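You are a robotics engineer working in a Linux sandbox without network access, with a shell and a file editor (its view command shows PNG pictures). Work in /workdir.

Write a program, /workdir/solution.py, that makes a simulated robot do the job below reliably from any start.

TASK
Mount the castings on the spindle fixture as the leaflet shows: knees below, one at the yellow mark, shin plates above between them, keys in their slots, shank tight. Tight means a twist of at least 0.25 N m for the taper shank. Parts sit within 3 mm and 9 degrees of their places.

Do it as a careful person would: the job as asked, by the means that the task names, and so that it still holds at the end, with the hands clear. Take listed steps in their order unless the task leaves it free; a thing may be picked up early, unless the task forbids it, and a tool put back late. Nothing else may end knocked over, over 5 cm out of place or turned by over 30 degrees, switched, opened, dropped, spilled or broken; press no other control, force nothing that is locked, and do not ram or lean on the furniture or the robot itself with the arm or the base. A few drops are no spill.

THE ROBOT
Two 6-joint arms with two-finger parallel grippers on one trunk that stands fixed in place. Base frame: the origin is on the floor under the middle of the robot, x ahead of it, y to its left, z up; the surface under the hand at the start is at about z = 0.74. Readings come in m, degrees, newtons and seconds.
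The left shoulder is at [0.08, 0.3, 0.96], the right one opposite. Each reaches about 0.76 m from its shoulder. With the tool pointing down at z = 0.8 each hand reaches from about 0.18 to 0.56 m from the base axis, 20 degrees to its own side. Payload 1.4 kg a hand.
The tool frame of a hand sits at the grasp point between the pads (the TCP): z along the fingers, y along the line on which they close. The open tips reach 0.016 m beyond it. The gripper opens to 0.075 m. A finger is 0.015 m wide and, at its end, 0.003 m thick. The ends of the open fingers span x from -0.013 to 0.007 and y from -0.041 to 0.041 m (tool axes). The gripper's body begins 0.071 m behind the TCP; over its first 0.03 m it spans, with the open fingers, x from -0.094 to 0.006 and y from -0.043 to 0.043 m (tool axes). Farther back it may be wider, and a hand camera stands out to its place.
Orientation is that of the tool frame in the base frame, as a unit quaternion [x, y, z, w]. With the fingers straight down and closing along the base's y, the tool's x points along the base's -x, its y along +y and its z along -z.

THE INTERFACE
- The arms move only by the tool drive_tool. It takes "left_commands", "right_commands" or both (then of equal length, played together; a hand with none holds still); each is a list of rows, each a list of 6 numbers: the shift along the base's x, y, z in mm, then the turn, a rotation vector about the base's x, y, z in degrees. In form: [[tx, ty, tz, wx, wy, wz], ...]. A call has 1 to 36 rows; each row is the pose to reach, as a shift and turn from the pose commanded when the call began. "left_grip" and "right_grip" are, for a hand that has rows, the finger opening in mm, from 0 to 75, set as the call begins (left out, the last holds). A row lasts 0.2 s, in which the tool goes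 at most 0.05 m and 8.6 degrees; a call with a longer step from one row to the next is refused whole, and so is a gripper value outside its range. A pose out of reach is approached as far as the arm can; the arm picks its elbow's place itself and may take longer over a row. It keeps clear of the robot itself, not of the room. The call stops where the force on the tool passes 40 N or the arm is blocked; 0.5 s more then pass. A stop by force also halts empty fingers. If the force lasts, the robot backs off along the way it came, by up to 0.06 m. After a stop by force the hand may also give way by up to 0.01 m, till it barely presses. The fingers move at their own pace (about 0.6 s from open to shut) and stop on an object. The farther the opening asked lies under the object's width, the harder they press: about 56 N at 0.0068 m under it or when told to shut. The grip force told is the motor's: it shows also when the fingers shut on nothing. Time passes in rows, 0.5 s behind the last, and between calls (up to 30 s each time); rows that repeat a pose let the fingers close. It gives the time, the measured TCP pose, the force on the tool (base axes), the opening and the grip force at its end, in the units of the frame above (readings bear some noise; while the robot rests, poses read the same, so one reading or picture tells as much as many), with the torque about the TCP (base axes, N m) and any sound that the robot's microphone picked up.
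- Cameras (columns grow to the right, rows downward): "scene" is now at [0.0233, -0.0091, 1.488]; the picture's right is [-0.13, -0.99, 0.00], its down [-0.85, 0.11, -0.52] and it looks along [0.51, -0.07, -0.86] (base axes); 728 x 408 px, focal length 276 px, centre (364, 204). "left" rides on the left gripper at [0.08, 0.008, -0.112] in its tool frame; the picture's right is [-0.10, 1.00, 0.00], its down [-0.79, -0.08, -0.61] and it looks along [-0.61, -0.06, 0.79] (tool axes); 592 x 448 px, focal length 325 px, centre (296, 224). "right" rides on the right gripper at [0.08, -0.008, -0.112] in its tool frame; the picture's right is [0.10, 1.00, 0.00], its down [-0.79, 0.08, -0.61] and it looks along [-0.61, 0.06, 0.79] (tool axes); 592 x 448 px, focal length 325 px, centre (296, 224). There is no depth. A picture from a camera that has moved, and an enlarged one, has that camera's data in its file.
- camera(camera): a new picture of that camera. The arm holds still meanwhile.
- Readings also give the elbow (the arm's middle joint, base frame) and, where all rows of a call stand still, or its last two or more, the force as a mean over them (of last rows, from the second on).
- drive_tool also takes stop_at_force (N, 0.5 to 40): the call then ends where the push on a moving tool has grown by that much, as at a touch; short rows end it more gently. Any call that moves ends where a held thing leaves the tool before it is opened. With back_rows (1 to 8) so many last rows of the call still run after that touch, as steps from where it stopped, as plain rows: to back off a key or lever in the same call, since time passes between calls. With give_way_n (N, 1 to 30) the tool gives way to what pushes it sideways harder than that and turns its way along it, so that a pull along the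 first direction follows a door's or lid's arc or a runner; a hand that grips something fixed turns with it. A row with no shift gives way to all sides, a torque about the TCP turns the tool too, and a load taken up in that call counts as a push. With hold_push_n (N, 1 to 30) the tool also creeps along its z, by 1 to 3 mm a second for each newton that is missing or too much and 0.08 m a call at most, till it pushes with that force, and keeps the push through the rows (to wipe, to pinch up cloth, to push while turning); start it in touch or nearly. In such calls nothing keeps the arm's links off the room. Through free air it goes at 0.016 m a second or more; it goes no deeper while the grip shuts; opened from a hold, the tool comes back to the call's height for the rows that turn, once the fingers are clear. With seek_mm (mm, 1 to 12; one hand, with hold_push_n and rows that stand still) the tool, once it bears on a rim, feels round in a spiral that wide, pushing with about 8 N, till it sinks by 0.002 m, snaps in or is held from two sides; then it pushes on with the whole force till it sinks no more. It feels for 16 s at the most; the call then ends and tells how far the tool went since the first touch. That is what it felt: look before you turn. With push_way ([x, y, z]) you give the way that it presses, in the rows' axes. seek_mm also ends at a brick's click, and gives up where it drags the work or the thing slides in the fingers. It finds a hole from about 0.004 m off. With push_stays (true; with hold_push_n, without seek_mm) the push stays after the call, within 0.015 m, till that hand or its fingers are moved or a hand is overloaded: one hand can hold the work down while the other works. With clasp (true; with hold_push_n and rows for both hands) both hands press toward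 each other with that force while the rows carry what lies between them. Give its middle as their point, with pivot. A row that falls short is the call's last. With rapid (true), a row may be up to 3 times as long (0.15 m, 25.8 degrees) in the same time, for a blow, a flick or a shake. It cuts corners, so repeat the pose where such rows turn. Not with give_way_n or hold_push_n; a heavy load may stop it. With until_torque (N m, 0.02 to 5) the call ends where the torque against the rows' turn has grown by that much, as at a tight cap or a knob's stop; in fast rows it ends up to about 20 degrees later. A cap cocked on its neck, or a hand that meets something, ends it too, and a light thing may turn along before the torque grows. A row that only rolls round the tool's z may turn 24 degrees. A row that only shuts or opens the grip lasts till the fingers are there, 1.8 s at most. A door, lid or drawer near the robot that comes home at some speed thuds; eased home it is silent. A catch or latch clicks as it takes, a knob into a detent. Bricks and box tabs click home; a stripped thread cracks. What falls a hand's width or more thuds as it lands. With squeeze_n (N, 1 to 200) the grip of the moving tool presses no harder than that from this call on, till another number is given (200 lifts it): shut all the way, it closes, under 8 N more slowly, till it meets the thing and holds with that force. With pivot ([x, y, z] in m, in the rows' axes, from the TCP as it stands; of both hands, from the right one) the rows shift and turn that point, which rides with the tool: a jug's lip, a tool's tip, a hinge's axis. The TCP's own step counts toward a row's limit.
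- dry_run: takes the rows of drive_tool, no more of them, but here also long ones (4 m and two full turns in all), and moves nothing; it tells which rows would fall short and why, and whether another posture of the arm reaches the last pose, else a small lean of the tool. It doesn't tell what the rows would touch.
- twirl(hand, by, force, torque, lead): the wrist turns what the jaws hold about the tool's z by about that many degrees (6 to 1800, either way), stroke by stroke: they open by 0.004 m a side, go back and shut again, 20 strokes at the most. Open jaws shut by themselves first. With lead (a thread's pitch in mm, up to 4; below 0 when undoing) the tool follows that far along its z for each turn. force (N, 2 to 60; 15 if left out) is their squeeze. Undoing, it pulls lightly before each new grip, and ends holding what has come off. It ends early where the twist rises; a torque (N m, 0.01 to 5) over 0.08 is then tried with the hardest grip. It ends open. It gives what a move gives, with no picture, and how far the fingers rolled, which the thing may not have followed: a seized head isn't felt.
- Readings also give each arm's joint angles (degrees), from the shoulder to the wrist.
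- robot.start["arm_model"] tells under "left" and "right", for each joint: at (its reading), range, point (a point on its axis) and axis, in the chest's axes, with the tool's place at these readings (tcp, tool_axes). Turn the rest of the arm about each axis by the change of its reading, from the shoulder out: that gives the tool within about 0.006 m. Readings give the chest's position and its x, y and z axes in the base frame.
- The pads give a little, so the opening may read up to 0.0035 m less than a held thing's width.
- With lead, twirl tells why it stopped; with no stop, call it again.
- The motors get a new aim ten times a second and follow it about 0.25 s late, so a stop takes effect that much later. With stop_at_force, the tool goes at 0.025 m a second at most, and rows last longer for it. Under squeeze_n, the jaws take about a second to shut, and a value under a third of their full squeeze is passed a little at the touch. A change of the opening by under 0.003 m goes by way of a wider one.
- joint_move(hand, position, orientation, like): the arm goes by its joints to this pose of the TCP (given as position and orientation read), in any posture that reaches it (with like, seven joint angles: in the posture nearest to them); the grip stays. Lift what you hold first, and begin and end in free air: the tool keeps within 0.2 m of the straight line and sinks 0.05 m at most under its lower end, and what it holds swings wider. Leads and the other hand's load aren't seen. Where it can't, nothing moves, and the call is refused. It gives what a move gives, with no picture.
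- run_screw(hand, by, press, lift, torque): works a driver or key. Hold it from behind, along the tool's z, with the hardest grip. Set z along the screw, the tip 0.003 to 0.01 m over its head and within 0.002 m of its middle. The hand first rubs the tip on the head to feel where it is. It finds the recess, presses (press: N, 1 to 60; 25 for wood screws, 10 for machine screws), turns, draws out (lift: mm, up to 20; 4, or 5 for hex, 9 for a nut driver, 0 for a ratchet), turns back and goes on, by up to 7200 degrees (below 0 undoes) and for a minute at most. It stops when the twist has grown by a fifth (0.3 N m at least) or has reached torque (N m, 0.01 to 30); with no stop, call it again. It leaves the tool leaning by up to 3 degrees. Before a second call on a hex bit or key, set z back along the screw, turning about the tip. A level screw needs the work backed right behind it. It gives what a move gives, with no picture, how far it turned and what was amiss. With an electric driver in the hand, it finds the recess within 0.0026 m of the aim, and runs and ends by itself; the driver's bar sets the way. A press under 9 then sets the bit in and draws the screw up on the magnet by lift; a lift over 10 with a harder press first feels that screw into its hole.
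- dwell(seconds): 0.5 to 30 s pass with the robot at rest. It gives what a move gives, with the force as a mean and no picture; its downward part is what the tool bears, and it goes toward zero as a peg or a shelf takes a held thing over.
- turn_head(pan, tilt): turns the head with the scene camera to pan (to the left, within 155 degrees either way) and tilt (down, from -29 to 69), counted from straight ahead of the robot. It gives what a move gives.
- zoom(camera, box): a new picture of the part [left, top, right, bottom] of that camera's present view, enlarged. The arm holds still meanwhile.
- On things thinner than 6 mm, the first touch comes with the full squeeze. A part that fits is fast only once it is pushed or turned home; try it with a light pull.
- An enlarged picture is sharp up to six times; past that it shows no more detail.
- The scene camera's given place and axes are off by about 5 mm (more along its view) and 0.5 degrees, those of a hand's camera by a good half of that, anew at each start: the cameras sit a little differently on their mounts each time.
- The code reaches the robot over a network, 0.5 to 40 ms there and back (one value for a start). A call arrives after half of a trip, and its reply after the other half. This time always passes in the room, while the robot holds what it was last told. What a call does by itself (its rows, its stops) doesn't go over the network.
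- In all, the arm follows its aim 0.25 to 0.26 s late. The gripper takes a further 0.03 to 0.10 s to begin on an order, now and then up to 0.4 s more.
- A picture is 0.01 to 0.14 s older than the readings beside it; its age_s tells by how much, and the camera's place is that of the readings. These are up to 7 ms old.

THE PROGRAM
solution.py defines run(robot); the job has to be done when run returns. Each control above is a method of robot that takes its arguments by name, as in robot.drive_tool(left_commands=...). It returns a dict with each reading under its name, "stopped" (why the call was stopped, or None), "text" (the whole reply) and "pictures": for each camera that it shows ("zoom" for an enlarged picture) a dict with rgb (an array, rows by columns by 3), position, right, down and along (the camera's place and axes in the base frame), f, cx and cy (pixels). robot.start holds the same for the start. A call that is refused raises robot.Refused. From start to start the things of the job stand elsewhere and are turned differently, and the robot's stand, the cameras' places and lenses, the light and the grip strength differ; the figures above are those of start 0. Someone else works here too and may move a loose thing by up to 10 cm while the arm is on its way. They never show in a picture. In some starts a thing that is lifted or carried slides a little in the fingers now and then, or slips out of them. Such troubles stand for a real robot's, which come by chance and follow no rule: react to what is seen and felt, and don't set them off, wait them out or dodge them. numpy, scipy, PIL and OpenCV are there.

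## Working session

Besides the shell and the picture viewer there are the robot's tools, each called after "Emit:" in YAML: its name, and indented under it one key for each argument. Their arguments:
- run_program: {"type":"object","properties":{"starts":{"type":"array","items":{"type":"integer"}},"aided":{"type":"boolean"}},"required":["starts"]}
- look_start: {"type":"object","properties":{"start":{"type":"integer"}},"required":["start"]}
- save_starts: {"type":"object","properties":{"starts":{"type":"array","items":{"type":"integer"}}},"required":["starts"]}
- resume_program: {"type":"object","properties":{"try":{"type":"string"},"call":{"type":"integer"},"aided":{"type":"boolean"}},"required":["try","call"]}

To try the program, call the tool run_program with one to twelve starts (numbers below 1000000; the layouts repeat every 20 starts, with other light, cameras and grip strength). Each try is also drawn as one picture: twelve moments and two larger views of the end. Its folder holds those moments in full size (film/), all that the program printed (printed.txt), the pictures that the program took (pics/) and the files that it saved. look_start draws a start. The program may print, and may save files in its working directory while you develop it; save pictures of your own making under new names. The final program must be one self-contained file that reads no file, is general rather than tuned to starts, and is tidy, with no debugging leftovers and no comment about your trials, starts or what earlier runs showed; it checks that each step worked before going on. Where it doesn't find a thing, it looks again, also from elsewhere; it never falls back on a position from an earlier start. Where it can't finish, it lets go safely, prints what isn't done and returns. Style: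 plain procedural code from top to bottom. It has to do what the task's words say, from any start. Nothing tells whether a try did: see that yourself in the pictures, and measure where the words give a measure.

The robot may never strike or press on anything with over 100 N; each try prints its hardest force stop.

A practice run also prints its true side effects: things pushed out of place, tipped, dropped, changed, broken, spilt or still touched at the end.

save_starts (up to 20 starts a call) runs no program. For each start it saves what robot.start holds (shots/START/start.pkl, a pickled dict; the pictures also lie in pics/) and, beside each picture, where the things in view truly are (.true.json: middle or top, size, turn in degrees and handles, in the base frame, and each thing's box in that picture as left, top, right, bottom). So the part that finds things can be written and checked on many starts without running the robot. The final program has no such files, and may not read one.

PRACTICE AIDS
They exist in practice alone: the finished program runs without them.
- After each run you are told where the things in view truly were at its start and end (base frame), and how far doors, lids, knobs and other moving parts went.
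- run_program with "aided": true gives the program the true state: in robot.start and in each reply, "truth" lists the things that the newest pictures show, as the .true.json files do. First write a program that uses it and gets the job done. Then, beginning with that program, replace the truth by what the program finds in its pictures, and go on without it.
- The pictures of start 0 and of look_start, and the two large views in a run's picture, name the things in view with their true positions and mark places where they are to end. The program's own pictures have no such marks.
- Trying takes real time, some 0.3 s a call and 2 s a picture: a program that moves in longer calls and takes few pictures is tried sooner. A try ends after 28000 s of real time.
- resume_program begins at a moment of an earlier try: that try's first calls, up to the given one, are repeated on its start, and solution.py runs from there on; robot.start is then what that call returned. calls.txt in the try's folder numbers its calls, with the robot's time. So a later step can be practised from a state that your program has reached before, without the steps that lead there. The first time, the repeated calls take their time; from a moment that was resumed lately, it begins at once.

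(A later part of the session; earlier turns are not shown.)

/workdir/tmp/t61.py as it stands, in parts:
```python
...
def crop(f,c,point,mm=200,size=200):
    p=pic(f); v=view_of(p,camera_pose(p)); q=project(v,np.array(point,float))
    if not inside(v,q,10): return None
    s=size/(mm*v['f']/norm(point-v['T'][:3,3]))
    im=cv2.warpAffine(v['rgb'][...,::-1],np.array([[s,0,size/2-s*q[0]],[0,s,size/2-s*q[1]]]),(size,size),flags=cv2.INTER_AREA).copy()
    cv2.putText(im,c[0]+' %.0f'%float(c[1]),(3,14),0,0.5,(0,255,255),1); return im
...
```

Emit:
run_program:
  starts: [60013,61034,62055,63076,64097,65118,66139,67142,68165,69172,70188,71200]

```text
start 60013: the program ran to its end; ended at 1508 s after 868 calls; force stops 0; side effects: none; picture: runs/044_start60013/film.png
truly, at the start (base frame, m): star deck middle [0.513, -0.16, 0.752], turned -109.0 degrees; socket bush middle [0.316, 0.141, 0.757], turned 10.0 degrees; small knee casting middle [0.583, 0.328, 0.78], turned 12.0 degrees; socket bush middle [0.402, 0.146, 0.757], turned 51.0 degrees; small knee casting middle [0.62, 0.273, 0.781], turned -76.0 degrees; socket bush middle [0.354, 0.026, 0.757], turned 0.0 degrees; small knee casting middle [0.614, 0.188, 0.781], turned -87.0 degrees; star deck middle [0.583, -0.485, 0.752], turned 70.0 degrees; socket bush middle [0.315, 0.202, 0.757], turned -117.0 degrees; small shin plate middle [0.547, 0.364, 0.77], turned -103.0 degrees; socket bush middle [0.539, 0.504, 0.757], turned -63.0 degrees; small shin plate middle [0.54, 0.279, 0.77], turned -95.0 degrees; socket bush middle [0.322, 0.403, 0.757], turned -123.0 degrees; small shin plate middle [0.534, 0.194, 0.77], turned -87.0 degrees; spacer tube middle [0.629, 0.027, 0.772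], turned 49.0 degrees; collar middle [0.403, -0.344, 0.751], turned 9.0 degrees
truly, at the end (base frame, m): star deck middle [0.485, 0.0, 0.782], turned -91.0 degrees; socket bush middle [0.464, 0.059, 0.881], turned 30.0 degrees; small knee casting middle [0.428, 0.002, 0.819], turned -91.0 degrees; socket bush middle [0.566, 0.0, 0.881], turned 90.0 degrees; small knee casting middle [0.534, 0.06, 0.819], turned 149.0 degrees; socket bush middle [0.464, -0.059, 0.881], turned -30.0 degrees; small knee casting middle [0.532, -0.06, 0.819], turned 30.0 degrees; star deck middle [0.511, 0.0, 0.872], turned 90.0 degrees; socket bush middle [0.531, -0.059, 0.791], turned -151.0 degrees; small shin plate middle [0.568, 0.001, 0.898], turned 90.0 degrees; socket bush middle [0.43, 0.002, 0.791], turned -91.0 degrees; small shin plate middle [0.463, 0.061, 0.898], turned -150.0 degrees; socket bush middle [0.533, 0.059, 0.791], turned 149.0 degrees; small shin plate middle [0.464, -0.061, 0.898], turned -31.0 degrees; spacer tube middle [0.498, 0.001, 0.827], turned 16.0 degrees; collar middle [0.498, -0.001, 0.896], turned 67.0 degrees
A deck has slipped out of the fingers.
A deck has slipped out of the fingers.
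Done: all parts are mounted and the shank is tight.

start 61034: the program ran to its end; ended at 1580 s after 852 calls; force stops 0; side effects: none; picture: runs/044_start61034/film.png
truly, at the start (base frame, m): star deck middle [0.575, -0.132, 0.752], turned -104.0 degrees; socket bush middle [0.317, 0.277, 0.757], turned 36.0 degrees; small knee casting middle [0.584, 0.407, 0.781], turned -81.0 degrees; socket bush middle [0.384, 0.462, 0.757], turned 16.0 degrees; small knee casting middle [0.611, 0.326, 0.781], turned -73.0 degrees; socket bush middle [0.389, 0.161, 0.757], turned -51.0 degrees; small knee casting middle [0.638, 0.245, 0.781], turned -65.0 degrees; star deck middle [0.592, -0.418, 0.752], turned -149.0 degrees; socket bush middle [0.508, 0.132, 0.757], turned -161.0 degrees; small shin plate middle [0.508, 0.382, 0.77], turned -81.0 degrees; socket bush middle [0.331, 0.397, 0.757], turned 64.0 degrees; small shin plate middle [0.535, 0.301, 0.77], turned -73.0 degrees; socket bush middle [0.311, 0.081, 0.757], turned 67.0 degrees; small shin plate middle [0.561, 0.22, 0.77], turned -65.0 degrees; spacer tube middle [0.27, -0.143, 0.772], turned -57.0 degrees; collar middle [0.373, -0.263, 0.751], turned 14.0 degrees
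truly, at the end (base frame, m): star deck middle [0.485, 0.0, 0.782], turned -91.0 degrees; socket bush middle [0.463, 0.058, 0.881], turned 30.0 degrees; small knee casting middle [0.533, 0.06, 0.819], turned 150.0 degrees; socket bush middle [0.533, 0.059, 0.791], turned -31.0 degrees; small knee casting middle [0.429, 0.002, 0.819], turned -91.0 degrees; socket bush middle [0.43, 0.001, 0.791], turned -91.0 degrees; small knee casting middle [0.533, -0.061, 0.819], turned 30.0 degrees; star deck middle [0.491, -0.012, 0.872], turned -30.0 degrees; socket bush middle [0.566, 0.001, 0.881], turned -90.0 degrees; small shin plate middle [0.568, 0.001, 0.898], turned 91.0 degrees; socket bush middle [0.464, -0.059, 0.881], turned -30.0 degrees; small shin plate middle [0.462, 0.06, 0.898], turned -150.0 degrees; socket bush middle [0.532, -0.06, 0.791], turned 29.0 degrees; small shin plate middle [0.465, -0.06, 0.898], turned -29.0 degrees; spacer tube middle [0.497, 0.0, 0.827], turned -10.0 degrees; collar middle [0.498, 0.0, 0.896], turned 42.0 degrees
A knee has slipped out of the fingers.
Done: all parts are mounted and the shank is tight.

start 62055: the program ran to its end; ended at 1602 s after 873 calls; force stops 0; side effects: none; picture: runs/044_start62055/film.png
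truly, at the start (base frame, m): star deck middle [0.557, -0.183, 0.752], turned -143.0 degrees; socket bush middle [0.368, 0.171, 0.757], turned -1.0 degrees; small knee casting middle [0.594, 0.39, 0.781], turned -86.0 degrees; socket bush middle [0.327, 0.053, 0.757], turned 49.0 degrees; small knee casting middle [0.613, 0.307, 0.781], turned -78.0 degrees; socket bush middle [0.546, 0.127, 0.757], turned 93.0 degrees; small knee casting middle [0.765, 0.322, 0.759], turned 132.0 degrees; star deck middle [0.492, -0.466, 0.752], turned 42.0 degrees; socket bush middle [0.307, 0.208, 0.757], turned -76.0 degrees; small shin plate middle [0.516, 0.372, 0.77], turned -86.0 degrees; socket bush middle [0.431, 0.385, 0.757], turned 70.0 degrees; small shin plate middle [0.535, 0.289, 0.77], turned -78.0 degrees; socket bush middle [0.333, 0.258, 0.757], turned 6.0 degrees; small shin plate middle [0.554, 0.206, 0.77], turned -70.0 degrees; spacer tube middle [0.404, -0.132, 0.772], turned -113.0 degrees; collar middle [0.35, -0.066, 0.751], turned 76.0 degrees
truly, at the end (base frame, m): star deck middle [0.505, 0.011, 0.782], turned 150.0 degrees; socket bush middle [0.463, -0.059, 0.881], turned -31.0 degrees; small knee casting middle [0.533, 0.06, 0.819], turned 151.0 degrees; socket bush middle [0.532, -0.059, 0.791], turned 30.0 degrees; small knee casting middle [0.533, -0.06, 0.819], turned 30.0 degrees; socket bush middle [0.533, 0.059, 0.791], turned 150.0 degrees; small knee casting middle [0.429, 0.001, 0.819], turned -90.0 degrees; star deck middle [0.511, 0.0, 0.872], turned 89.0 degrees; socket bush middle [0.464, 0.06, 0.881], turned -151.0 degrees; small shin plate middle [0.568, -0.001, 0.898], turned 90.0 degrees; socket bush middle [0.566, -0.001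, 0.881], turned 89.0 degrees; small shin plate middle [0.463, 0.061, 0.898], turned -150.0 degrees; socket bush middle [0.43, 0.0, 0.791], turned -90.0 degrees; small shin plate middle [0.462, -0.061, 0.898], turned -31.0 degrees; spacer tube middle [0.497, 0.0, 0.827], turned -87.0 degrees; collar middle [0.499, 0.001, 0.896], turned 59.0 degrees
Done: all parts are mounted and the shank is tight.

start 63076: the program ran to its end; ended at 1383 s after 778 calls; force stops 0; side effects: none; picture: runs/044_start63076/film.png
truly, at the start (base frame, m): star deck middle [0.536, -0.215, 0.752], turned -109.0 degrees; socket bush middle [0.747, 0.17, 0.757], turned 100.0 degrees; small knee casting middle [0.576, 0.292, 0.781], turned -97.0 degrees; socket bush middle [0.415, 0.246, 0.757], turned -137.0 degrees; small knee casting middle [0.579, 0.207, 0.781], turned -89.0 degrees; socket bush middle [0.371, 0.085, 0.757], turned 92.0 degrees; small knee casting middle [0.61, 0.081, 0.767], turned 171.0 degrees; star deck middle [0.58, -0.481, 0.752], turned -153.0 degrees; socket bush middle [0.425, 0.119, 0.757], turned 117.0 degrees; small shin plate middle [0.496, 0.289, 0.77], turned -97.0 degrees; socket bush middle [0.39, 0.036, 0.757], turned 6.0 degrees; small shin plate middle [0.498, 0.204, 0.77], turned -89.0 degrees; socket bush middle [0.373, 0.175, 0.757], turned -175.0 degrees; small shin plate middle [0.497, 0.095, 0.77], turned 39.0 degrees; spacer tube middle [0.381, -0.351, 0.772], turned 56.0 degrees; collar middle [0.343, -0.031, 0.751], turned 21.0 degrees
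truly, at the end (base frame, m): star deck middle [0.484, -0.05, 0.782], turned -90.0 degrees; socket bush middle [0.465, 0.009, 0.881], turned 30.0 degrees; small knee casting middle [0.428, -0.05, 0.819], turned -90.0 degrees; socket bush middle [0.532, -0.108, 0.791], turned -150.0 degrees; small knee casting middle [0.533, -0.109, 0.819], turned 30.0 degrees; socket bush middle [0.566, -0.05, 0.881], turned 90.0 degrees; small knee casting middle [0.533, 0.01, 0.819], turned 151.0 degrees; star deck middle [0.491, -0.062, 0.872], turned -30.0 degrees; socket bush middle [0.43, -0.05, 0.791], turned 90.0 degrees; small shin plate middle [0.464, 0.009, 0.898], turned -150.0 degrees; socket bush middle [0.464, -0.109, 0.881], turned -30.0 degrees; small shin plate middle [0.464, -0.111, 0.898], turned -27.0 degrees; socket bush middle [0.532, 0.009, 0.791], turned 150.0 degrees; small shin plate middle [0.568, -0.05, 0.898], turned 89.0 degrees; spacer tube middle [0.499, -0.049, 0.827], turned 70.0 degrees; collar middle [0.498, -0.051, 0.896], turned 23.0 degrees
Done: all parts are mounted and the shank is tight.

start 64097: the program ran to its end; ended at 1361 s after 768 calls; force stops 0; side effects: none; picture: runs/044_start64097/film.png
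truly, at the start (base frame, m): star deck middle [0.466, -0.274, 0.752], turned 108.0 degrees; socket bush middle [0.331, 0.119, 0.757], turned -111.0 degrees; small knee casting middle [0.548, 0.263, 0.781], turned -97.0 degrees; socket bush middle [0.386, 0.132, 0.757], turned 103.0 degrees; small knee casting middle [0.551, 0.178, 0.781], turned -89.0 degrees; socket bush middle [0.552, -0.037, 0.757], turned -26.0 degrees; small knee casting middle [0.554, 0.093, 0.781], turned -81.0 degrees; star deck middle [0.53, -0.535, 0.752], turned 52.0 degrees; socket bush middle [0.356, 0.317, 0.757], turned -159.0 degrees; small shin plate middle [0.468, 0.26, 0.77], turned -97.0 degrees; socket bush middle [0.47, 0.017, 0.757], turned 77.0 degrees; small shin plate middle [0.471, 0.175, 0.77], turned -89.0 degrees; socket bush middle [0.303, 0.359, 0.757], turned -44.0 degrees; small shin plate middle [0.474, 0.09, 0.77], turned -81.0 degrees; spacer tube middle [0.314, -0.185, 0.772], turned 127.0 degrees; collar middle [0.301, -0.307, 0.751], turned -14.0 degrees
truly, at the end (base frame, m): star deck middle [0.455, -0.111, 0.782], turned 30.0 degrees; socket bush middle [0.516, -0.099, 0.881], turned -90.0 degrees; small knee casting middle [0.483, -0.159, 0.819], turned 31.0 degrees; socket bush middle [0.38, -0.1, 0.791], turned 90.0 degrees; small knee casting middle [0.482, -0.04, 0.819], turned 150.0 degrees; socket bush middle [0.483, -0.158, 0.791], turned 30.0 degrees; small knee casting middle [0.379, -0.1, 0.819], turned -90.0 degrees; star deck middle [0.462, -0.1, 0.872], turned 90.0 degrees; socket bush middle [0.415, -0.159, 0.881], turned 150.0 degrees; small shin plate middle [0.517, -0.099, 0.898], turned 90.0 degrees; socket bush middle [0.481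, -0.041, 0.791], turned 150.0 degrees; small shin plate middle [0.414, -0.04, 0.898], turned -149.0 degrees; socket bush middle [0.414, -0.041, 0.881], turned -150.0 degrees; small shin plate middle [0.414, -0.161, 0.898], turned -30.0 degrees; spacer tube middle [0.448, -0.101, 0.827], turned 142.0 degrees; collar middle [0.447, -0.1, 0.896], turned 55.0 degrees
Done: all parts are mounted and the shank is tight.

start 65118: the program ran to its end; ended at 1341 s after 782 calls; force stops 0; side effects: none; picture: runs/044_start65118/film.png
truly, at the start (base frame, m): star deck middle [0.6, -0.314, 0.752], turned 54.0 degrees; socket bush middle [0.338, 0.112, 0.757], turned -170.0 degrees; small knee casting middle [0.642, 0.276, 0.781], turned -98.0 degrees; socket bush middle [0.316, 0.292, 0.757], turned 97.0 degrees; small knee casting middle [0.644, 0.19, 0.781], turned -90.0 degrees; socket bush middle [0.518, 0.021, 0.757], turned -5.0 degrees; small knee casting middle [0.646, 0.105, 0.781], turned -82.0 degrees; star deck middle [0.61, -0.531, 0.752], turned 93.0 degrees; socket bush middle [0.366, 0.255, 0.757], turned 61.0 degrees; small shin plate middle [0.547, 0.266, 0.77], turned -33.0 degrees; socket bush middle [0.354, -0.076, 0.757], turned -65.0 degrees; small shin plate middle [0.564, 0.188, 0.77], turned -90.0 degrees; socket bush middle [0.434, 0.064, 0.757], turned -151.0 degrees; small shin plate middle [0.566, 0.103, 0.77], turned -82.0 degrees; spacer tube middle [0.398, -0.254, 0.772], turned -76.0 degrees; collar middle [0.448, -0.45, 0.751], turned 149.0 degrees
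truly, at the end (base frame, m): star deck middle [0.504, -0.112, 0.782], turned 30.0 degrees; socket bush middle [0.532, -0.159, 0.791], turned -150.0 degrees; small knee casting middle [0.534, -0.04, 0.819], turned 150.0 degrees; socket bush middle [0.464, -0.16, 0.881], turned -30.0 degrees; small knee casting middle [0.532, -0.16, 0.819], turned 30.0 degrees; socket bush middle [0.532, -0.041, 0.791], turned -30.0 degrees; small knee casting middle [0.429, -0.099, 0.819], turned -91.0 degrees; star deck middle [0.491, -0.089, 0.872], turned -150.0 degrees; socket bush middle [0.567, -0.099, 0.881], turned 90.0 degrees; small shin plate middle [0.464, -0.161, 0.898], turned -31.0 degrees; socket bush middle [0.43, -0.1, 0.791], turned -91.0 degrees; small shin plate middle [0.568, -0.099, 0.898], turned 90.0 degrees; socket bush middle [0.464, -0.042, 0.881], turned -149.0 degrees; small shin plate middle [0.464, -0.041, 0.898], turned -149.0 degrees; spacer tube middle [0.499, -0.1, 0.827], turned -67.0 degrees; collar middle [0.498, -0.101, 0.896], turned -164.0 degrees
Done: all parts are mounted and the shank is tight.

start 66139: the program ran to its end; ended at 1172 s after 721 calls; force stops 0; side effects: none; picture: runs/044_start66139/film.png
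truly, at the start (base frame, m): star deck middle [0.536, -0.311, 0.752], turned -93.0 degrees; socket bush middle [0.375, 0.026, 0.757], turned -150.0 degrees; small knee casting middle [0.578, 0.259, 0.781], turned -101.0 degrees; socket bush middle [0.33, -0.122, 0.757], turned -5.0 degrees; small knee casting middle [0.576, 0.174, 0.781], turned -93.0 degrees; socket bush middle [0.398, -0.055, 0.757], turned -133.0 degrees; small knee casting middle [0.573, 0.089, 0.781], turned -85.0 degrees; star deck middle [0.578, -0.55, 0.752], turned 115.0 degrees; socket bush middle [0.411, 0.176, 0.757], turned 79.0 degrees; small shin plate middle [0.488, 0.275, 0.77], turned 60.0 degrees; socket bush middle [0.396, 0.366, 0.757], turned -32.0 degrees; small shin plate middle [0.495, 0.176, 0.77], turned -93.0 degrees; socket bush middle [0.336, -0.025, 0.757], turned -160.0 degrees; small shin plate middle [0.493, 0.091, 0.77], turned -85.0 degrees; spacer tube middle [0.653, -0.157, 0.772], turned 132.0 degrees; collar middle [0.406, -0.357, 0.751], turned 130.0 degrees
truly, at the end (base frame, m): star deck middle [0.485, -0.1, 0.782], turned -89.0 degrees; socket bush middle [0.533, -0.158, 0.791], turned -149.0 degrees; small knee casting middle [0.532, -0.04, 0.819], turned 151.0 degrees; socket bush middle [0.566, -0.101, 0.881], turned -91.0 degrees; small knee casting middle [0.533, -0.159, 0.819], turned 31.0 degrees; socket bush middle [0.531, -0.041, 0.791], turned 151.0 degrees; small knee casting middle [0.429, -0.101, 0.819], turned -90.0 degrees; star deck middle [0.491, -0.088, 0.872], turned -151.0 degrees; socket bush middle [0.43, -0.101, 0.791], turned 90.0 degrees; small shin plate middle [0.568, -0.101, 0.898], turned 90.0 degrees; socket bush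 middle [0.463, -0.158, 0.881], turned -31.0 degrees; small shin plate middle [0.465, -0.04, 0.898], turned -151.0 degrees; socket bush middle [0.465, -0.04, 0.881], turned -151.0 degrees; small shin plate middle [0.463, -0.16, 0.898], turned -32.0 degrees; spacer tube middle [0.498, -0.1, 0.827], turned 98.0 degrees; collar middle [0.498, -0.1, 0.896], turned 172.0 degrees
Done: all parts are mounted and the shank is tight.

start 67142: the program ran to its end; ended at 1396 s after 819 calls; force stops 0; side effects: none; picture: runs/044_start67142/film.png
truly, at the start (base frame, m): star deck middle [0.547, -0.297, 0.752], turned -31.0 degrees; socket bush middle [0.471, 0.176, 0.757], turned -132.0 degrees; small knee casting middle [0.637, 0.265, 0.781], turned -99.0 degrees; socket bush middle [0.364, -0.012, 0.757], turned 127.0 degrees; small knee casting middle [0.599, 0.193, 0.77], turned -69.0 degrees; socket bush middle [0.383, -0.22, 0.757], turned 99.0 degrees; small knee casting middle [0.637, 0.095, 0.781], turned -83.0 degrees; star deck middle [0.555, -0.504, 0.752], turned 3.0 degrees; socket bush middle [0.391, 0.198, 0.757], turned 155.0 degrees; small shin plate middle [0.557, 0.265, 0.77], turned -99.0 degrees; socket bush middle [0.759, 0.165, 0.757], turned -177.0 degrees; small shin plate middle [0.556, 0.179, 0.77], turned -80.0 degrees; socket bush middle [0.406, 0.255, 0.757], turned 101.0 degrees; small shin plate middle [0.557, 0.095, 0.77], turned -83.0 degrees; spacer tube middle [0.376, -0.118, 0.772], turned -50.0 degrees; rack flange middle [0.387, -0.394, 0.745], turned -29.0 degrees
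truly, at the end (base frame, m): star deck middle [0.535, -0.1, 0.782], turned -90.0 degrees; socket bush middle [0.582, -0.159, 0.791], turned -150.0 degrees; small knee casting middle [0.583, -0.04, 0.819], turned 150.0 degrees; socket bush middle [0.582, -0.041, 0.791], turned 150.0 degrees; small knee casting middle [0.479, -0.1, 0.819], turned -91.0 degrees; socket bush middle [0.616, -0.1, 0.881], turned 90.0 degrees; small knee casting middle [0.583, -0.16, 0.819], turned 30.0 degrees; star deck middle [0.561, -0.1, 0.872], turned 90.0 degrees; socket bush middle [0.48, -0.1, 0.791], turned 90.0 degrees; small shin plate middle [0.618, -0.099, 0.898], turned 90.0 degrees; socket bush middle [0.514, -0.041, 0.881], turned -150.0 degrees; small shin plate middle [0.514, -0.04, 0.898], turned -151.0 degrees; socket bush middle [0.514, -0.159, 0.881], turned 150.0 degrees; small shin plate middle [0.513, -0.159, 0.898], turned -30.0 degrees; spacer tube middle [0.547, -0.1, 0.827], turned -54.0 degrees; collar middle [0.548, -0.1, 0.896], turned -9.0 degrees
Done: all parts are mounted and the shank is tight.

start 68165: the program ran to its end; ended at 3683 s after 1499 calls; force stops 0; side effects: none; picture: runs/044_start68165/film.png
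truly, at the start (base frame, m): star deck middle [0.503, -0.275, 0.752], turned -23.0 degrees; socket bush middle [0.275, 0.339, 0.757], turned 156.0 degrees; small knee casting middle [0.575, 0.195, 0.781], turned -106.0 degrees; socket bush middle [0.348, -0.11, 0.757], turned -92.0 degrees; small knee casting middle [0.564, 0.11, 0.781], turned -98.0 degrees; socket bush middle [0.321, 0.083, 0.757], turned -122.0 degrees; small knee casting middle [0.455, 0.007, 0.781], turned -18.0 degrees; star deck middle [0.495, -0.459, 0.752], turned -180.0 degrees; socket bush middle [0.318, -0.052, 0.757], turned 11.0 degrees; small shin plate middle [0.495, 0.205, 0.77], turned -106.0 degrees; socket bush middle [0.373, 0.369, 0.757], turned 46.0 degrees; small shin plate middle [0.484, 0.12, 0.77], turned -98.0 degrees; socket bush middle [0.339, -0.166, 0.757], turned -129.0 degrees; small shin plate middle [0.474, 0.037, 0.77], turned -110.0 degrees; spacer tube middle [0.26, -0.167, 0.772], turned 139.0 degrees; rack flange middle [0.298, -0.412, 0.745], turned 96.0 degrees
truly, at the end (base frame, m): star deck middle [0.435, -0.1, 0.782], turned -90.0 degrees; small knee casting middle [0.485, -0.041, 0.819], turned 148.0 degrees; small knee casting middle [0.379, -0.099, 0.819], turned -91.0 degrees; socket bush middle [0.38, -0.099, 0.791], turned -90.0 degrees; small knee casting middle [0.483, -0.16, 0.819], turned 30.0 degrees; star deck middle [0.441, -0.089, 0.872], turned -150.0 degrees; small shin plate middle [0.413, -0.041, 0.898], turned -150.0 degrees; socket bush middle [0.516, -0.099, 0.881], turned -90.0 degrees; small shin plate middle [0.414, -0.159, 0.898], turned -30.0 degrees; small shin plate middle [0.517, -0.099, 0.898], turned 90.0 degrees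; spacer tube middle [0.448, -0.1, 0.827], turned -174.0 degrees; collar middle [0.448, -0.1, 0.896], turned 172.0 degrees; rack flange middle [0.449, -0.1, 0.912], turned -168.0 degrees; taper shank middle [0.448, -0.1, 0.943], turned 81.0 degrees
A knee has left its place.
A knee has left its place.
A knee has left its place.
A bush has left its place.
A bush has left its place.
A bush has left its place.
Not mounted: bush, bush, bush, knee, knee, knee

start 69172: the program ran to its end; ended at 1259 s after 718 calls; force stops 0; side effects: none; picture: runs/044_start69172/film.png
truly, at the start (base frame, m): star deck middle [0.532, -0.125, 0.752], turned -113.0 degrees; socket bush middle [0.385, 0.319, 0.757], turned 119.0 degrees; small knee casting middle [0.581, 0.459, 0.781], turned -96.0 degrees; socket bush middle [0.642, 0.078, 0.757], turned -65.0 degrees; small knee casting middle [0.585, 0.374, 0.781], turned -88.0 degrees; socket bush middle [0.332, 0.249, 0.757], turned -3.0 degrees; small knee casting middle [0.589, 0.288, 0.781], turned -80.0 degrees; star deck middle [0.502, -0.427, 0.752], turned -13.0 degrees; socket bush middle [0.321, 0.443, 0.757], turned 0.0 degrees; small shin plate middle [0.501, 0.455, 0.77], turned -96.0 degrees; socket bush middle [0.401, -0.044, 0.757], turned -160.0 degrees; small shin plate middle [0.487, 0.379, 0.77], turned 16.0 degrees; socket bush middle [0.336, 0.12, 0.757], turned 161.0 degrees; small shin plate middle [0.508, 0.285, 0.77], turned -80.0 degrees; spacer tube middle [0.597, 0.112, 0.772], turned 68.0 degrees; collar middle [0.37, -0.398, 0.751], turned -97.0 degrees
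truly, at the end (base frame, m): star deck middle [0.504, 0.062, 0.782], turned 150.0 degrees; socket bush middle [0.566, 0.05, 0.881], turned 90.0 degrees; small knee casting middle [0.533, 0.11, 0.819], turned 150.0 degrees; socket bush middle [0.532, -0.009, 0.791], turned 30.0 degrees; small knee casting middle [0.533, -0.01, 0.819], turned 30.0 degrees; socket bush middle [0.43, 0.05, 0.791], turned -90.0 degrees; small knee casting middle [0.429, 0.05, 0.819], turned -91.0 degrees; star deck middle [0.511, 0.05, 0.872], turned 90.0 degrees; socket bush middle [0.464, 0.11, 0.881], turned 30.0 degrees; small shin plate middle [0.464, 0.111, 0.898], turned -150.0 degrees; socket bush middle [0.464, -0.009, 0.881], turned 150.0 degrees; small shin plate middle [0.568, 0.051, 0.898], turned 90.0 degrees; socket bush middle [0.532, 0.109, 0.791], turned 150.0 degrees; small shin plate middle [0.463, -0.01, 0.898], turned -30.0 degrees; spacer tube middle [0.498, 0.05, 0.827], turned -141.0 degrees; collar middle [0.499, 0.051, 0.896], turned -36.0 degrees
Done: all parts are mounted and the shank is tight.

start 70188: the program ran to its end; ended at 1381 s after 785 calls; force stops 0; side effects: none; picture: runs/044_start70188/film.png
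truly, at the start (base frame, m): star deck middle [0.551, -0.25, 0.752], turned -101.0 degrees; socket bush middle [0.354, 0.388, 0.757], turned 38.0 degrees; small knee casting middle [0.564, 0.357, 0.781], turned -109.0 degrees; socket bush middle [0.371, 0.034, 0.757], turned 34.0 degrees; small knee casting middle [0.549, 0.273, 0.781], turned -101.0 degrees; socket bush middle [0.638, -0.015, 0.757], turned -110.0 degrees; small knee casting middle [0.534, 0.189, 0.781], turned -93.0 degrees; star deck middle [0.416, -0.455, 0.752], turned 174.0 degrees; socket bush middle [0.428, 0.497, 0.757], turned -18.0 degrees; small shin plate middle [0.465, 0.361, 0.77], turned 158.0 degrees; socket bush middle [0.307, 0.085, 0.757], turned 121.0 degrees; small shin plate middle [0.47, 0.287, 0.77], turned -101.0 degrees; socket bush middle [0.615, 0.081, 0.757], turned -121.0 degrees; small shin plate middle [0.455, 0.203, 0.77], turned -93.0 degrees; spacer tube middle [0.585, -0.1, 0.772], turned 176.0 degrees; collar middle [0.378, -0.11, 0.751], turned 155.0 degrees
truly, at the end (base frame, m): star deck middle [0.485, 0.0, 0.782], turned -90.0 degrees; socket bush middle [0.464, -0.059, 0.881], turned -30.0 degrees; small knee casting middle [0.429, 0.001, 0.819], turned -90.0 degrees; socket bush middle [0.532, 0.059, 0.791], turned -30.0 degrees; small knee casting middle [0.532, 0.061, 0.819], turned 150.0 degrees; socket bush middle [0.566, -0.001, 0.881], turned -90.0 degrees; small knee casting middle [0.532, -0.06, 0.819], turned 29.0 degrees; star deck middle [0.491, 0.011, 0.872], turned -150.0 degrees; socket bush middle [0.464, 0.059, 0.881], turned -150.0 degrees; small shin plate middle [0.567, -0.001, 0.898], turned 91.0 degrees; socket bush middle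 [0.43, 0.0, 0.791], turned 90.0 degrees; small shin plate middle [0.464, 0.06, 0.898], turned -149.0 degrees; socket bush middle [0.532, -0.058, 0.791], turned -150.0 degrees; small shin plate middle [0.463, -0.06, 0.898], turned -29.0 degrees; spacer tube middle [0.499, 0.001, 0.827], turned 146.0 degrees; collar middle [0.499, -0.001, 0.896], turned 171.0 degrees
Done: all parts are mounted and the shank is tight.

start 71200: the program ran to its end; ended at 1383 s after 785 calls; force stops 0; side effects: none; picture: runs/044_start71200/film.png
truly, at the start (base frame, m): star deck middle [0.568, -0.209, 0.752], turned -88.0 degrees; socket bush middle [0.307, -0.024, 0.757], turned -69.0 degrees; small knee casting middle [0.554, 0.277, 0.78], turned -33.0 degrees; socket bush middle [0.606, 0.016, 0.757], turned 54.0 degrees; small knee casting middle [0.592, 0.23, 0.781], turned -89.0 degrees; socket bush middle [0.393, -0.11, 0.757], turned 143.0 degrees; small knee casting middle [0.592, 0.144, 0.781], turned -83.0 degrees; star deck middle [0.624, -0.462, 0.752], turned 99.0 degrees; socket bush middle [0.434, 0.271, 0.757], turned -43.0 degrees; small shin plate middle [0.511, 0.314, 0.77], turned -99.0 degrees; socket bush middle [0.48, 0.055, 0.757], turned 52.0 degrees; small shin plate middle [0.511, 0.229, 0.77], turned -80.0 degrees; socket bush middle [0.395, -0.17, 0.757], turned 162.0 degrees; small shin plate middle [0.512, 0.144, 0.77], turned -83.0 degrees; spacer tube middle [0.317, -0.126, 0.772], turned -148.0 degrees; collar middle [0.423, -0.252, 0.751], turned -154.0 degrees
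truly, at the end (base frame, m): star deck middle [0.491, -0.112, 0.872], turned -29.0 degrees; socket bush middle [0.43, -0.1, 0.791], turned -90.0 degrees; small knee casting middle [0.428, -0.1, 0.819], turned -90.0 degrees; socket bush middle [0.566, -0.1, 0.881], turned 91.0 degrees; small knee casting middle [0.532, -0.16, 0.819], turned 30.0 degrees; small knee casting middle [0.533, -0.04, 0.819], turned 150.0 degrees; star deck middle [0.505, -0.088, 0.782], turned 150.0 degrees; socket bush middle [0.465, -0.159, 0.881], turned -29.0 degrees; small shin plate middle [0.568, -0.1, 0.898], turned 91.0 degrees; socket bush middle [0.463, -0.042, 0.881], turned 31.0 degrees; small shin plate middle [0.462, -0.042, 0.898], turned -150.0 degrees; socket bush middle [0.531, -0.159, 0.791], turned -150.0 degrees; small shin plate middle [0.465, -0.16, 0.898], turned -30.0 degrees; spacer tube middle [0.498, -0.101, 0.827], turned -130.0 degrees; collar middle [0.497, -0.1, 0.896], turned -127.0 degrees; rack flange middle [0.498, -0.101, 0.912], turned 44.0 degrees
Done: all parts are mounted and the shank is tight.
```

```bash
cd /workdir && ls runs/044_start68165 runs/044_start68165/film && cat runs/044_start68165/printed.txt && grep -n "twirl" runs/044_start68165/calls.txt | cut -c1-260 | head; grep -n "left its place" -B40 -A25 solution.py | head -150
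```

```text
runs/044_start68165:
calls.txt
film
film.png
pics
printed.txt
solution.py

runs/044_start68165/film:
00_0s.png
01_101s.png
02_175s.png
03_338s.png
04_529s.png
05_823s.png
06_1206s.png
07_1490s.png
08_1858s.png
09_2455s.png
10_3051s.png
11_3683s.png
A knee has left its place.
A knee has left its place.
A knee has left its place.
A bush has left its place.
A bush has left its place.
A bush has left its place.
Not mounted: bush, bush, bush, knee, knee, knee
1907-        measure(look(robot, HANDS, middle(shank), shank), shank, spread(0.3, 1.5, 0.5, 0.01), guesses=[pose(z * Z) for z in (-3, 3, -6)])
1908-        heights.append(shank["T"][2, 3] - TABLE)
1909-        shank["T"] = pose(apply(PARTS[0]["T"], heights[-1] * Z))
1910-        firm = firm + 1 if withstood else 0
1911-    glide(robot, hand, [shifted(tool(hand), 45 * Z)], 10)
1912-    return firm == 2 and heights[-1] < SHANK_SEAT + 2.5
1913-
1914-
1915-def tighten(robot):
1916-    """Screws the shank tight. If a hand doesn't manage, the other takes over, and the strokes get shorter."""
1917-    hands, (choice, *_, upright) = HANDS, grasps("shank")
1918-    for cut in (0, 1, 4, 4):
1919-        hand, G, turns = longest_stroke(STACK[-1], hands, choice[upright & (choice[:, 2, 2] < -0.3)])
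1920-        if len(turns) > 2 * cut + 8 and screw_down(robot, hand, turns[cut:len(turns) - cut] @ G):
1921-            return True
1922-        hands = [other(hand)]
1923-    return False
1924-
1925-
1926-# ---------------------------------------------------------------- the job
1927-
1928-SPINDLE_TOP, HEXAGON_TOP = 192.2, 160
1929-
1930-
1931-def site_for(step):
1932-    """Where the part of this step of the leaflet goes. The far pockets of a deck are filled first."""
1933-    kind, fixture, upper = ORDER[step], PARTS[0], step >= DECKS[1]
1934-    if kind == "bush":
1935-        pockets = [turn(Z, a) @ turn(Z, 180, (POCKET_RADIUS, 0, 3.8)) for a in (0, 120, 240)]
1936-        pockets.sort(key=lambda T: -(site_for(DECKS[upper])["T"] @ T)[0, 3])
1937-        return site_on(STACK[DECKS[upper]], pockets[step - DECKS[upper] - 1], [13.7], 35)
1938-    if kind in CASTINGS:
1939-        bush = STACK[step - 3]
1940-        outward = bush["T"][:3, 0] @ (bush["T"][:3, 3] - fixture["T"][:3, 3]) > 0
1941-        return site_on(bush, turn(Z, 180 * outward, (0, 0, 11.2)), [22.8, 6], 45) | dict(deck=STACK[DECKS[upper]])
1942-    z = dict(deck=118 if upper else 28, spacer=53, collar=143, flange=165, shank=184.8)[kind]
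1943-    return site_on(fixture, turn(Z, 0 if upper else 60, z * Z), [SPINDLE_TOP - z, HEXAGON_TOP - z], SPINDLE_TOP + 20 - z)
1944-
1945-
1946-def inspect(robot):
1947:    """Both hands look the stack over. A casting or a bare bush that has left its place counts as loose again.
1948-
1949-    One that doesn't show at all may just be hidden by a part that is still missing."""
1950-    centre, hiding = apply(PARTS[0]["T"], 100 * Z), any(missing(kind) for kind in ORDER)
1951-    for hand in HANDS:
1952-        watch(robot, hand, centre + np.r_[grid(80, 80), [-70 * Z, 70 * Z]], [], sides=[X])
1953-    views = look(robot, HANDS, centre, size=260)
1954-    for step, part in reversed(list(enumerate(STACK))):
1955-        if part:
1956-            part["lost"] = False
1957-            if part["kind"] in CASTINGS or part["kind"] == "bush" and not STACK[step + 3]:
1958-                site = site_for(step)
1959-                if sits(robot, part, site, site["T"], views) or hiding and part["lost"]:
1960-                    part["lost"] = False
1961-                else:
1962:                    print("A", part["kind"], "has left its place.")
1963-                    part["mounted"], STACK[step] = False, None
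1964-    return views
1965-
1966-
1967-def review(robot):
1968-    """Looks the stack over, and centres a full deck anew if it has been turned."""
1969-    views = inspect(robot)
1970-    for step in DECKS * 2:
1971-        if all(STACK[:step + 7]) and abs(deck_turn(views, STACK[step])) > 1.3:
1972-            moves = filter(None, [next_move(STACK[k], [site_for(k)], True) for k in range(step + 4, step + 7)])
1973-            move = min(moves, key=lambda move: move["cost"], default=None)
1974-            if move and move["cost"] < 5:
1975-                recentre(robot, move)
1976-                views = inspect(robot)
1977-
1978-
1979-def mount_next(robot):
1980-    """Brings the next part to its site, by way of stops if need be. Whatever is in doubt is looked for again. False if it gives up."""
1981-    step, dead_ends = STACK.index(None), 0
1982-    kind = ORDER[step]
1983-    stale = COUNT[kind] > 2 and kind != ORDER[step - 1]
1984-    SHUNNED.clear()
1985-    for attempt in range(14):
1986-        if attempt == 5:
1987-            for hand in HANDS:
```

View /workdir/runs/044_start68165/film.png

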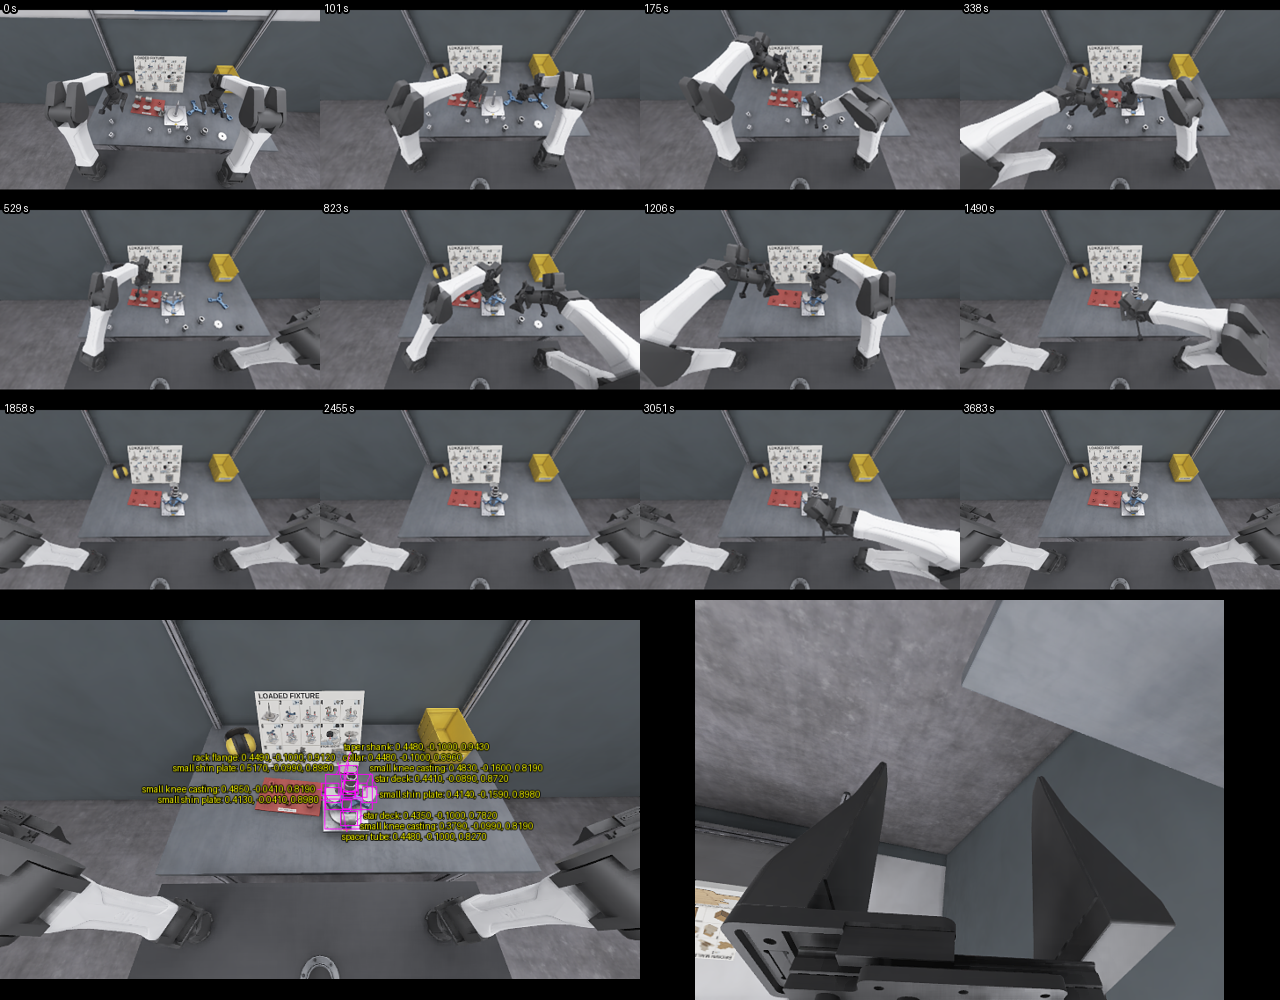

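```bash
cd /workdir && tail -110 solution.py
```

```text
    centre, hiding = apply(PARTS[0]["T"], 100 * Z), any(missing(kind) for kind in ORDER)
    for hand in HANDS:
        watch(robot, hand, centre + np.r_[grid(80, 80), [-70 * Z, 70 * Z]], [], sides=[X])
    views = look(robot, HANDS, centre, size=260)
    for step, part in reversed(list(enumerate(STACK))):
        if part:
            part["lost"] = False
            if part["kind"] in CASTINGS or part["kind"] == "bush" and not STACK[step + 3]:
                site = site_for(step)
                if sits(robot, part, site, site["T"], views) or hiding and part["lost"]:
                    part["lost"] = False
                else:
                    print("A", part["kind"], "has left its place.")
                    part["mounted"], STACK[step] = False, None
    return views


def review(robot):
    """Looks the stack over, and centres a full deck anew if it has been turned."""
    views = inspect(robot)
    for step in DECKS * 2:
        if all(STACK[:step + 7]) and abs(deck_turn(views, STACK[step])) > 1.3:
            moves = filter(None, [next_move(STACK[k], [site_for(k)], True) for k in range(step + 4, step + 7)])
            move = min(moves, key=lambda move: move["cost"], default=None)
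            if move and move["cost"] < 5:
                recentre(robot, move)
                views = inspect(robot)


def mount_next(robot):
    """Brings the next part to its site, by way of stops if need be. Whatever is in doubt is looked for again. False if it gives up."""
    step, dead_ends = STACK.index(None), 0
    kind = ORDER[step]
    stale = COUNT[kind] > 2 and kind != ORDER[step - 1]
    SHUNNED.clear()
    for attempt in range(14):
        if attempt == 5:
            for hand in HANDS:
                calibrate(robot, hand)
        lost = {part.get("lost") for part in PARTS if not part.get("mounted")}
        if stale or any(lost):
            find_missing(robot, survey(robot, doubted=kind if "dropped" in lost or len(SHUNNED) > 1 or dead_ends else None))
        if "dropped" in lost or any(part.get("lost") for part in PARTS):
            inspect(robot)
        if STACK.index(None) < step:
            return True
        site = site_for(step)
        move = best_move(kind, site)
        stale = move is None
        if move is None:
            dead_ends += 1
            for part in PARTS:
                part["lost"] = part["kind"] == kind and not part.get("mounted")
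        else:
            if not carry_out(robot, move):
                SHUNNED.extend((grip["hand"], grip["G"]) for grip in move["grips"])
            elif move["site"] is site:
                move["part"]["mounted"], STACK[step] = True, move["part"]
                return True
        if dead_ends > 2 or len(SHUNNED) > 8 or any(ARMS[hand]["part"] for hand in HANDS):
            break
    return False


def assemble(robot):
    """Mounts part after part, and looks the stack over whenever a deck has been filled."""
    for _ in range(2 * len(ORDER)):
        if all(STACK) or not mount_next(robot):
            return
        if any(all(STACK[:step + 7]) and not STACK[step + 7] for step in DECKS):
            review(robot)


def prepare(robot):
    for hand in HANDS:
        start_arm(robot, hand)
    view = find_fixture(robot)
    if view:
        survey(robot, view)
        for hand in HANDS:
            calibrate(robot, hand)
        find_missing(robot, view)
    return view is not None


def run(robot):
    cv2.setNumThreads(1)
    tight = False
    try:
        if not prepare(robot):
            print("Nothing is done: the fixture wasn't found.")
            return
        assemble(robot)
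        tight = all(STACK) and tighten(robot)
        if tight:
            review(robot)
            assemble(robot)
    except robot.Refused as refusal:
        print("The robot refused to go on:", refusal)
    for hand in HANDS:
        with contextlib.suppress(robot.Refused):
            if ARMS[hand]["part"]:
                put_aside(robot, hand, False)
            park(robot, hand)
    if not all(STACK):
        print("Not mounted:", ", ".join(kind for kind, part in zip(ORDER, STACK) if not part))
    if not tight:
        print("Not done: the shank isn't tight.")
    if tight and all(STACK):
        print("Done: all parts are mounted and the shank is tight.")
```

```bash
cd /workdir && cmp solution.py runs/044_start68165/solution.py && echo same_as_tested; sed -n 1872,1912p solution.py; for d in runs/044_start*; do echo $d $(grep -c "until_torque" $d/calls.txt); grep "until_torque" $d/calls.txt | tail -1 | cut -c1-60; done; grep "until_torque" runs/044_start68165/calls.txt | tail -2 | cut -c1-600
python3 - <<'E'
import glob
from PIL import Image, ImageDraw
ds=sorted(glob.glob('runs/044_start*'))
S=Image.new('RGB',(4*400,3*400))
for i,d in enumerate(ds):
    f=sorted(glob.glob(d+'/film/11_*'))[0]
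    im=Image.open(f).convert('RGB'); w,h=im.size
    c=im.crop((int(w*.40),int(h*.30),int(w*.62),int(h*.30)+int(w*.22))).resize((400,400),Image.LANCZOS)
    ImageDraw.Draw(c).text((5,385),d[-5:],fill=(255,255,0))
    S.paste(c,((i%4)*400,(i//4)*400))
S.save('tmp/ends_044.png')
E
```

```text
same_as_tested
def one_stroke(robot, hand, tools, press):
    """One stroke on the shank, in short steps. It tells if all went well, and if the shank withstood the torque through two steps.

    The hand lets go while it still twists forward, so that it can't spring back and loosen the shank."""
    arm, firm, well = ARMS[hand], 0, True
    if not glide(robot, hand, tools[nearest(tools, tool(hand))::-1], 8):
        return False, False
    settle(robot, hand, tools[0], 3, 3)
    if norm(difference(tools[0], tool(hand))[:3]) > 7:
        return False, False
    set_grip(robot, hand, 0)
    while well and len(tools) and firm < 2:
        step, tools = np.split(tools, [1 if firm else 3])
        well = 28 < arm["opening"] < 45 and glide(robot, hand, step, 8, press=press)
        firm = firm + 1 if well and arm["twist"] > TIGHT else 0
    glide(robot, hand, step[-1:] if well else [tool(hand)], 8, 68)
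    return well, firm == 2


def screw_down(robot, hand, grips):
    """Works the shank through the grips, stroke by stroke, watched by the other hand.

    True once it is at its seat and has withstood the torque in two strokes running; False if the strokes bring it no farther."""
    shank = STACK[-1]
    tools, heights, firm, well = pose(shank["T"][:3, 3]) @ grips, [shank["T"][2, 3] - TABLE], 0, True
    hover = shifted(tools[len(tools) // 2], 45 * Z)
    make_way(robot, hand, hover)
    if not travel(robot, hand, hover, 68):
        return False
    around = things(apart_from(shank)) + gripper_things(tools[-1], 68)
    watch(robot, other(hand), apply(shank["T"], grid(15, 15) + 8 * Z), around, [*tools[::4], *pose(60 * Z) @ tools[::4]])
    look(robot, [hand], middle(shank), shank)
    settle(robot, hand, hover, 3, 2)
    while well and firm < 2 and (len(heights) < 8 or heights[-1] < heights[-8] - 1):
        well, withstood = one_stroke(robot, hand, pose(shank["T"][:3, 3]) @ grips, 3 * (heights[-1] > SHANK_SEAT + 6))
        measure(look(robot, HANDS, middle(shank), shank), shank, spread(0.3, 1.5, 0.5, 0.01), guesses=[pose(z * Z) for z in (-3, 3, -6)])
        heights.append(shank["T"][2, 3] - TABLE)
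        shank["T"] = pose(apply(PARTS[0]["T"], heights[-1] * Z))
        firm = firm + 1 if withstood else 0
    glide(robot, hand, [shifted(tool(hand), 45 * Z)], 10)
    return firm == 2 and heights[-1] < SHANK_SEAT + 2.5
runs/044_start60013 0
runs/044_start61034 0
runs/044_start62055 0
runs/044_start63076 0
runs/044_start64097 0
runs/044_start65118 0
runs/044_start66139 0
runs/044_start67142 0
runs/044_start68165 0
runs/044_start69172 0
runs/044_start70188 0
runs/044_start71200 0
```

View /workdir/tmp/ends_044.png

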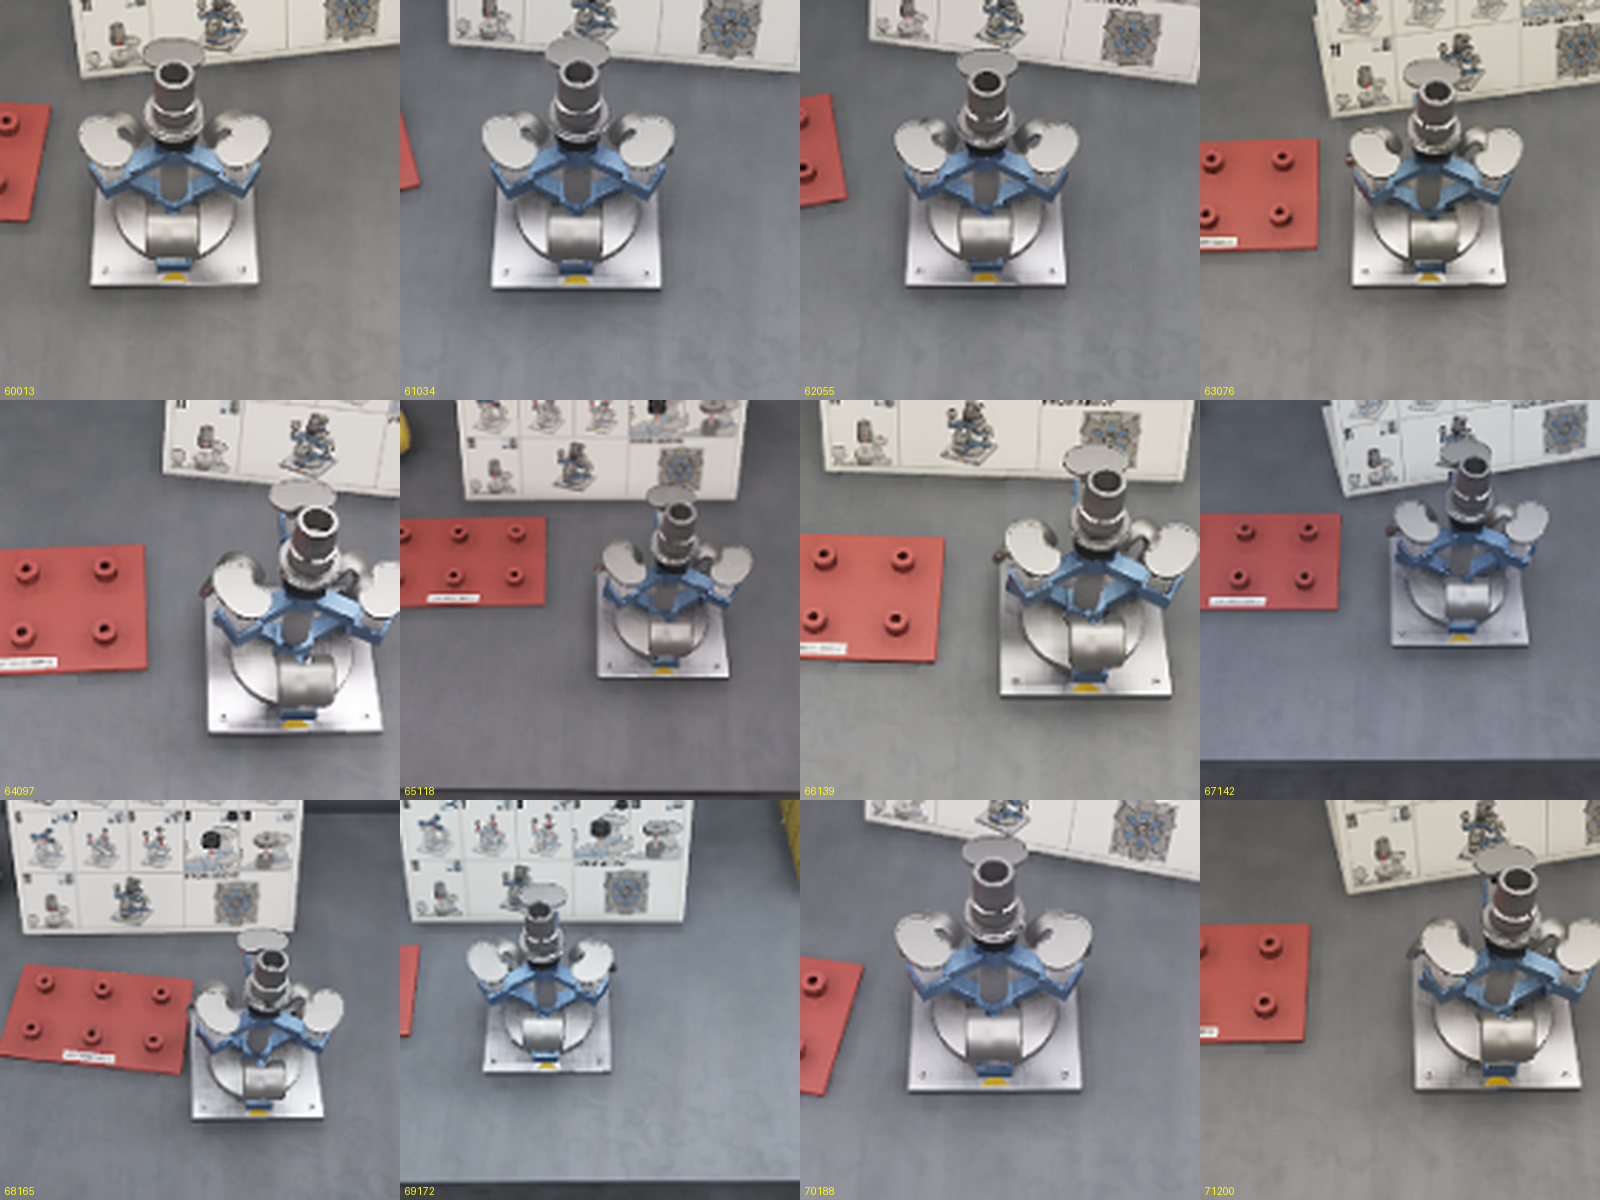

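```bash
cd /workdir && grep -n "TIGHT" solution.py | head -3; grep -nE "open\(|truth|imwrite|pickle|np\.(load|save)" solution.py; sed -n '1,3p' runs/044_start68165/calls.txt | cut -c1-250; echo ...; grep -nE "grip['\"=: ]+ ?0(\.0)?\b" runs/044_start68165/calls.txt | tail -22 | cut -c1-170
```

```text
1845:TIGHT = 0.5     # N m as read: the 0.25 that are asked for, the friction of the wrist, and a margin
1886:        firm = firm + 1 if well and arm["twist"] > TIGHT else 0
1 1.3 s turn_head
2 4.8 s drive_tool
3 8.4 s drive_tool
...
```

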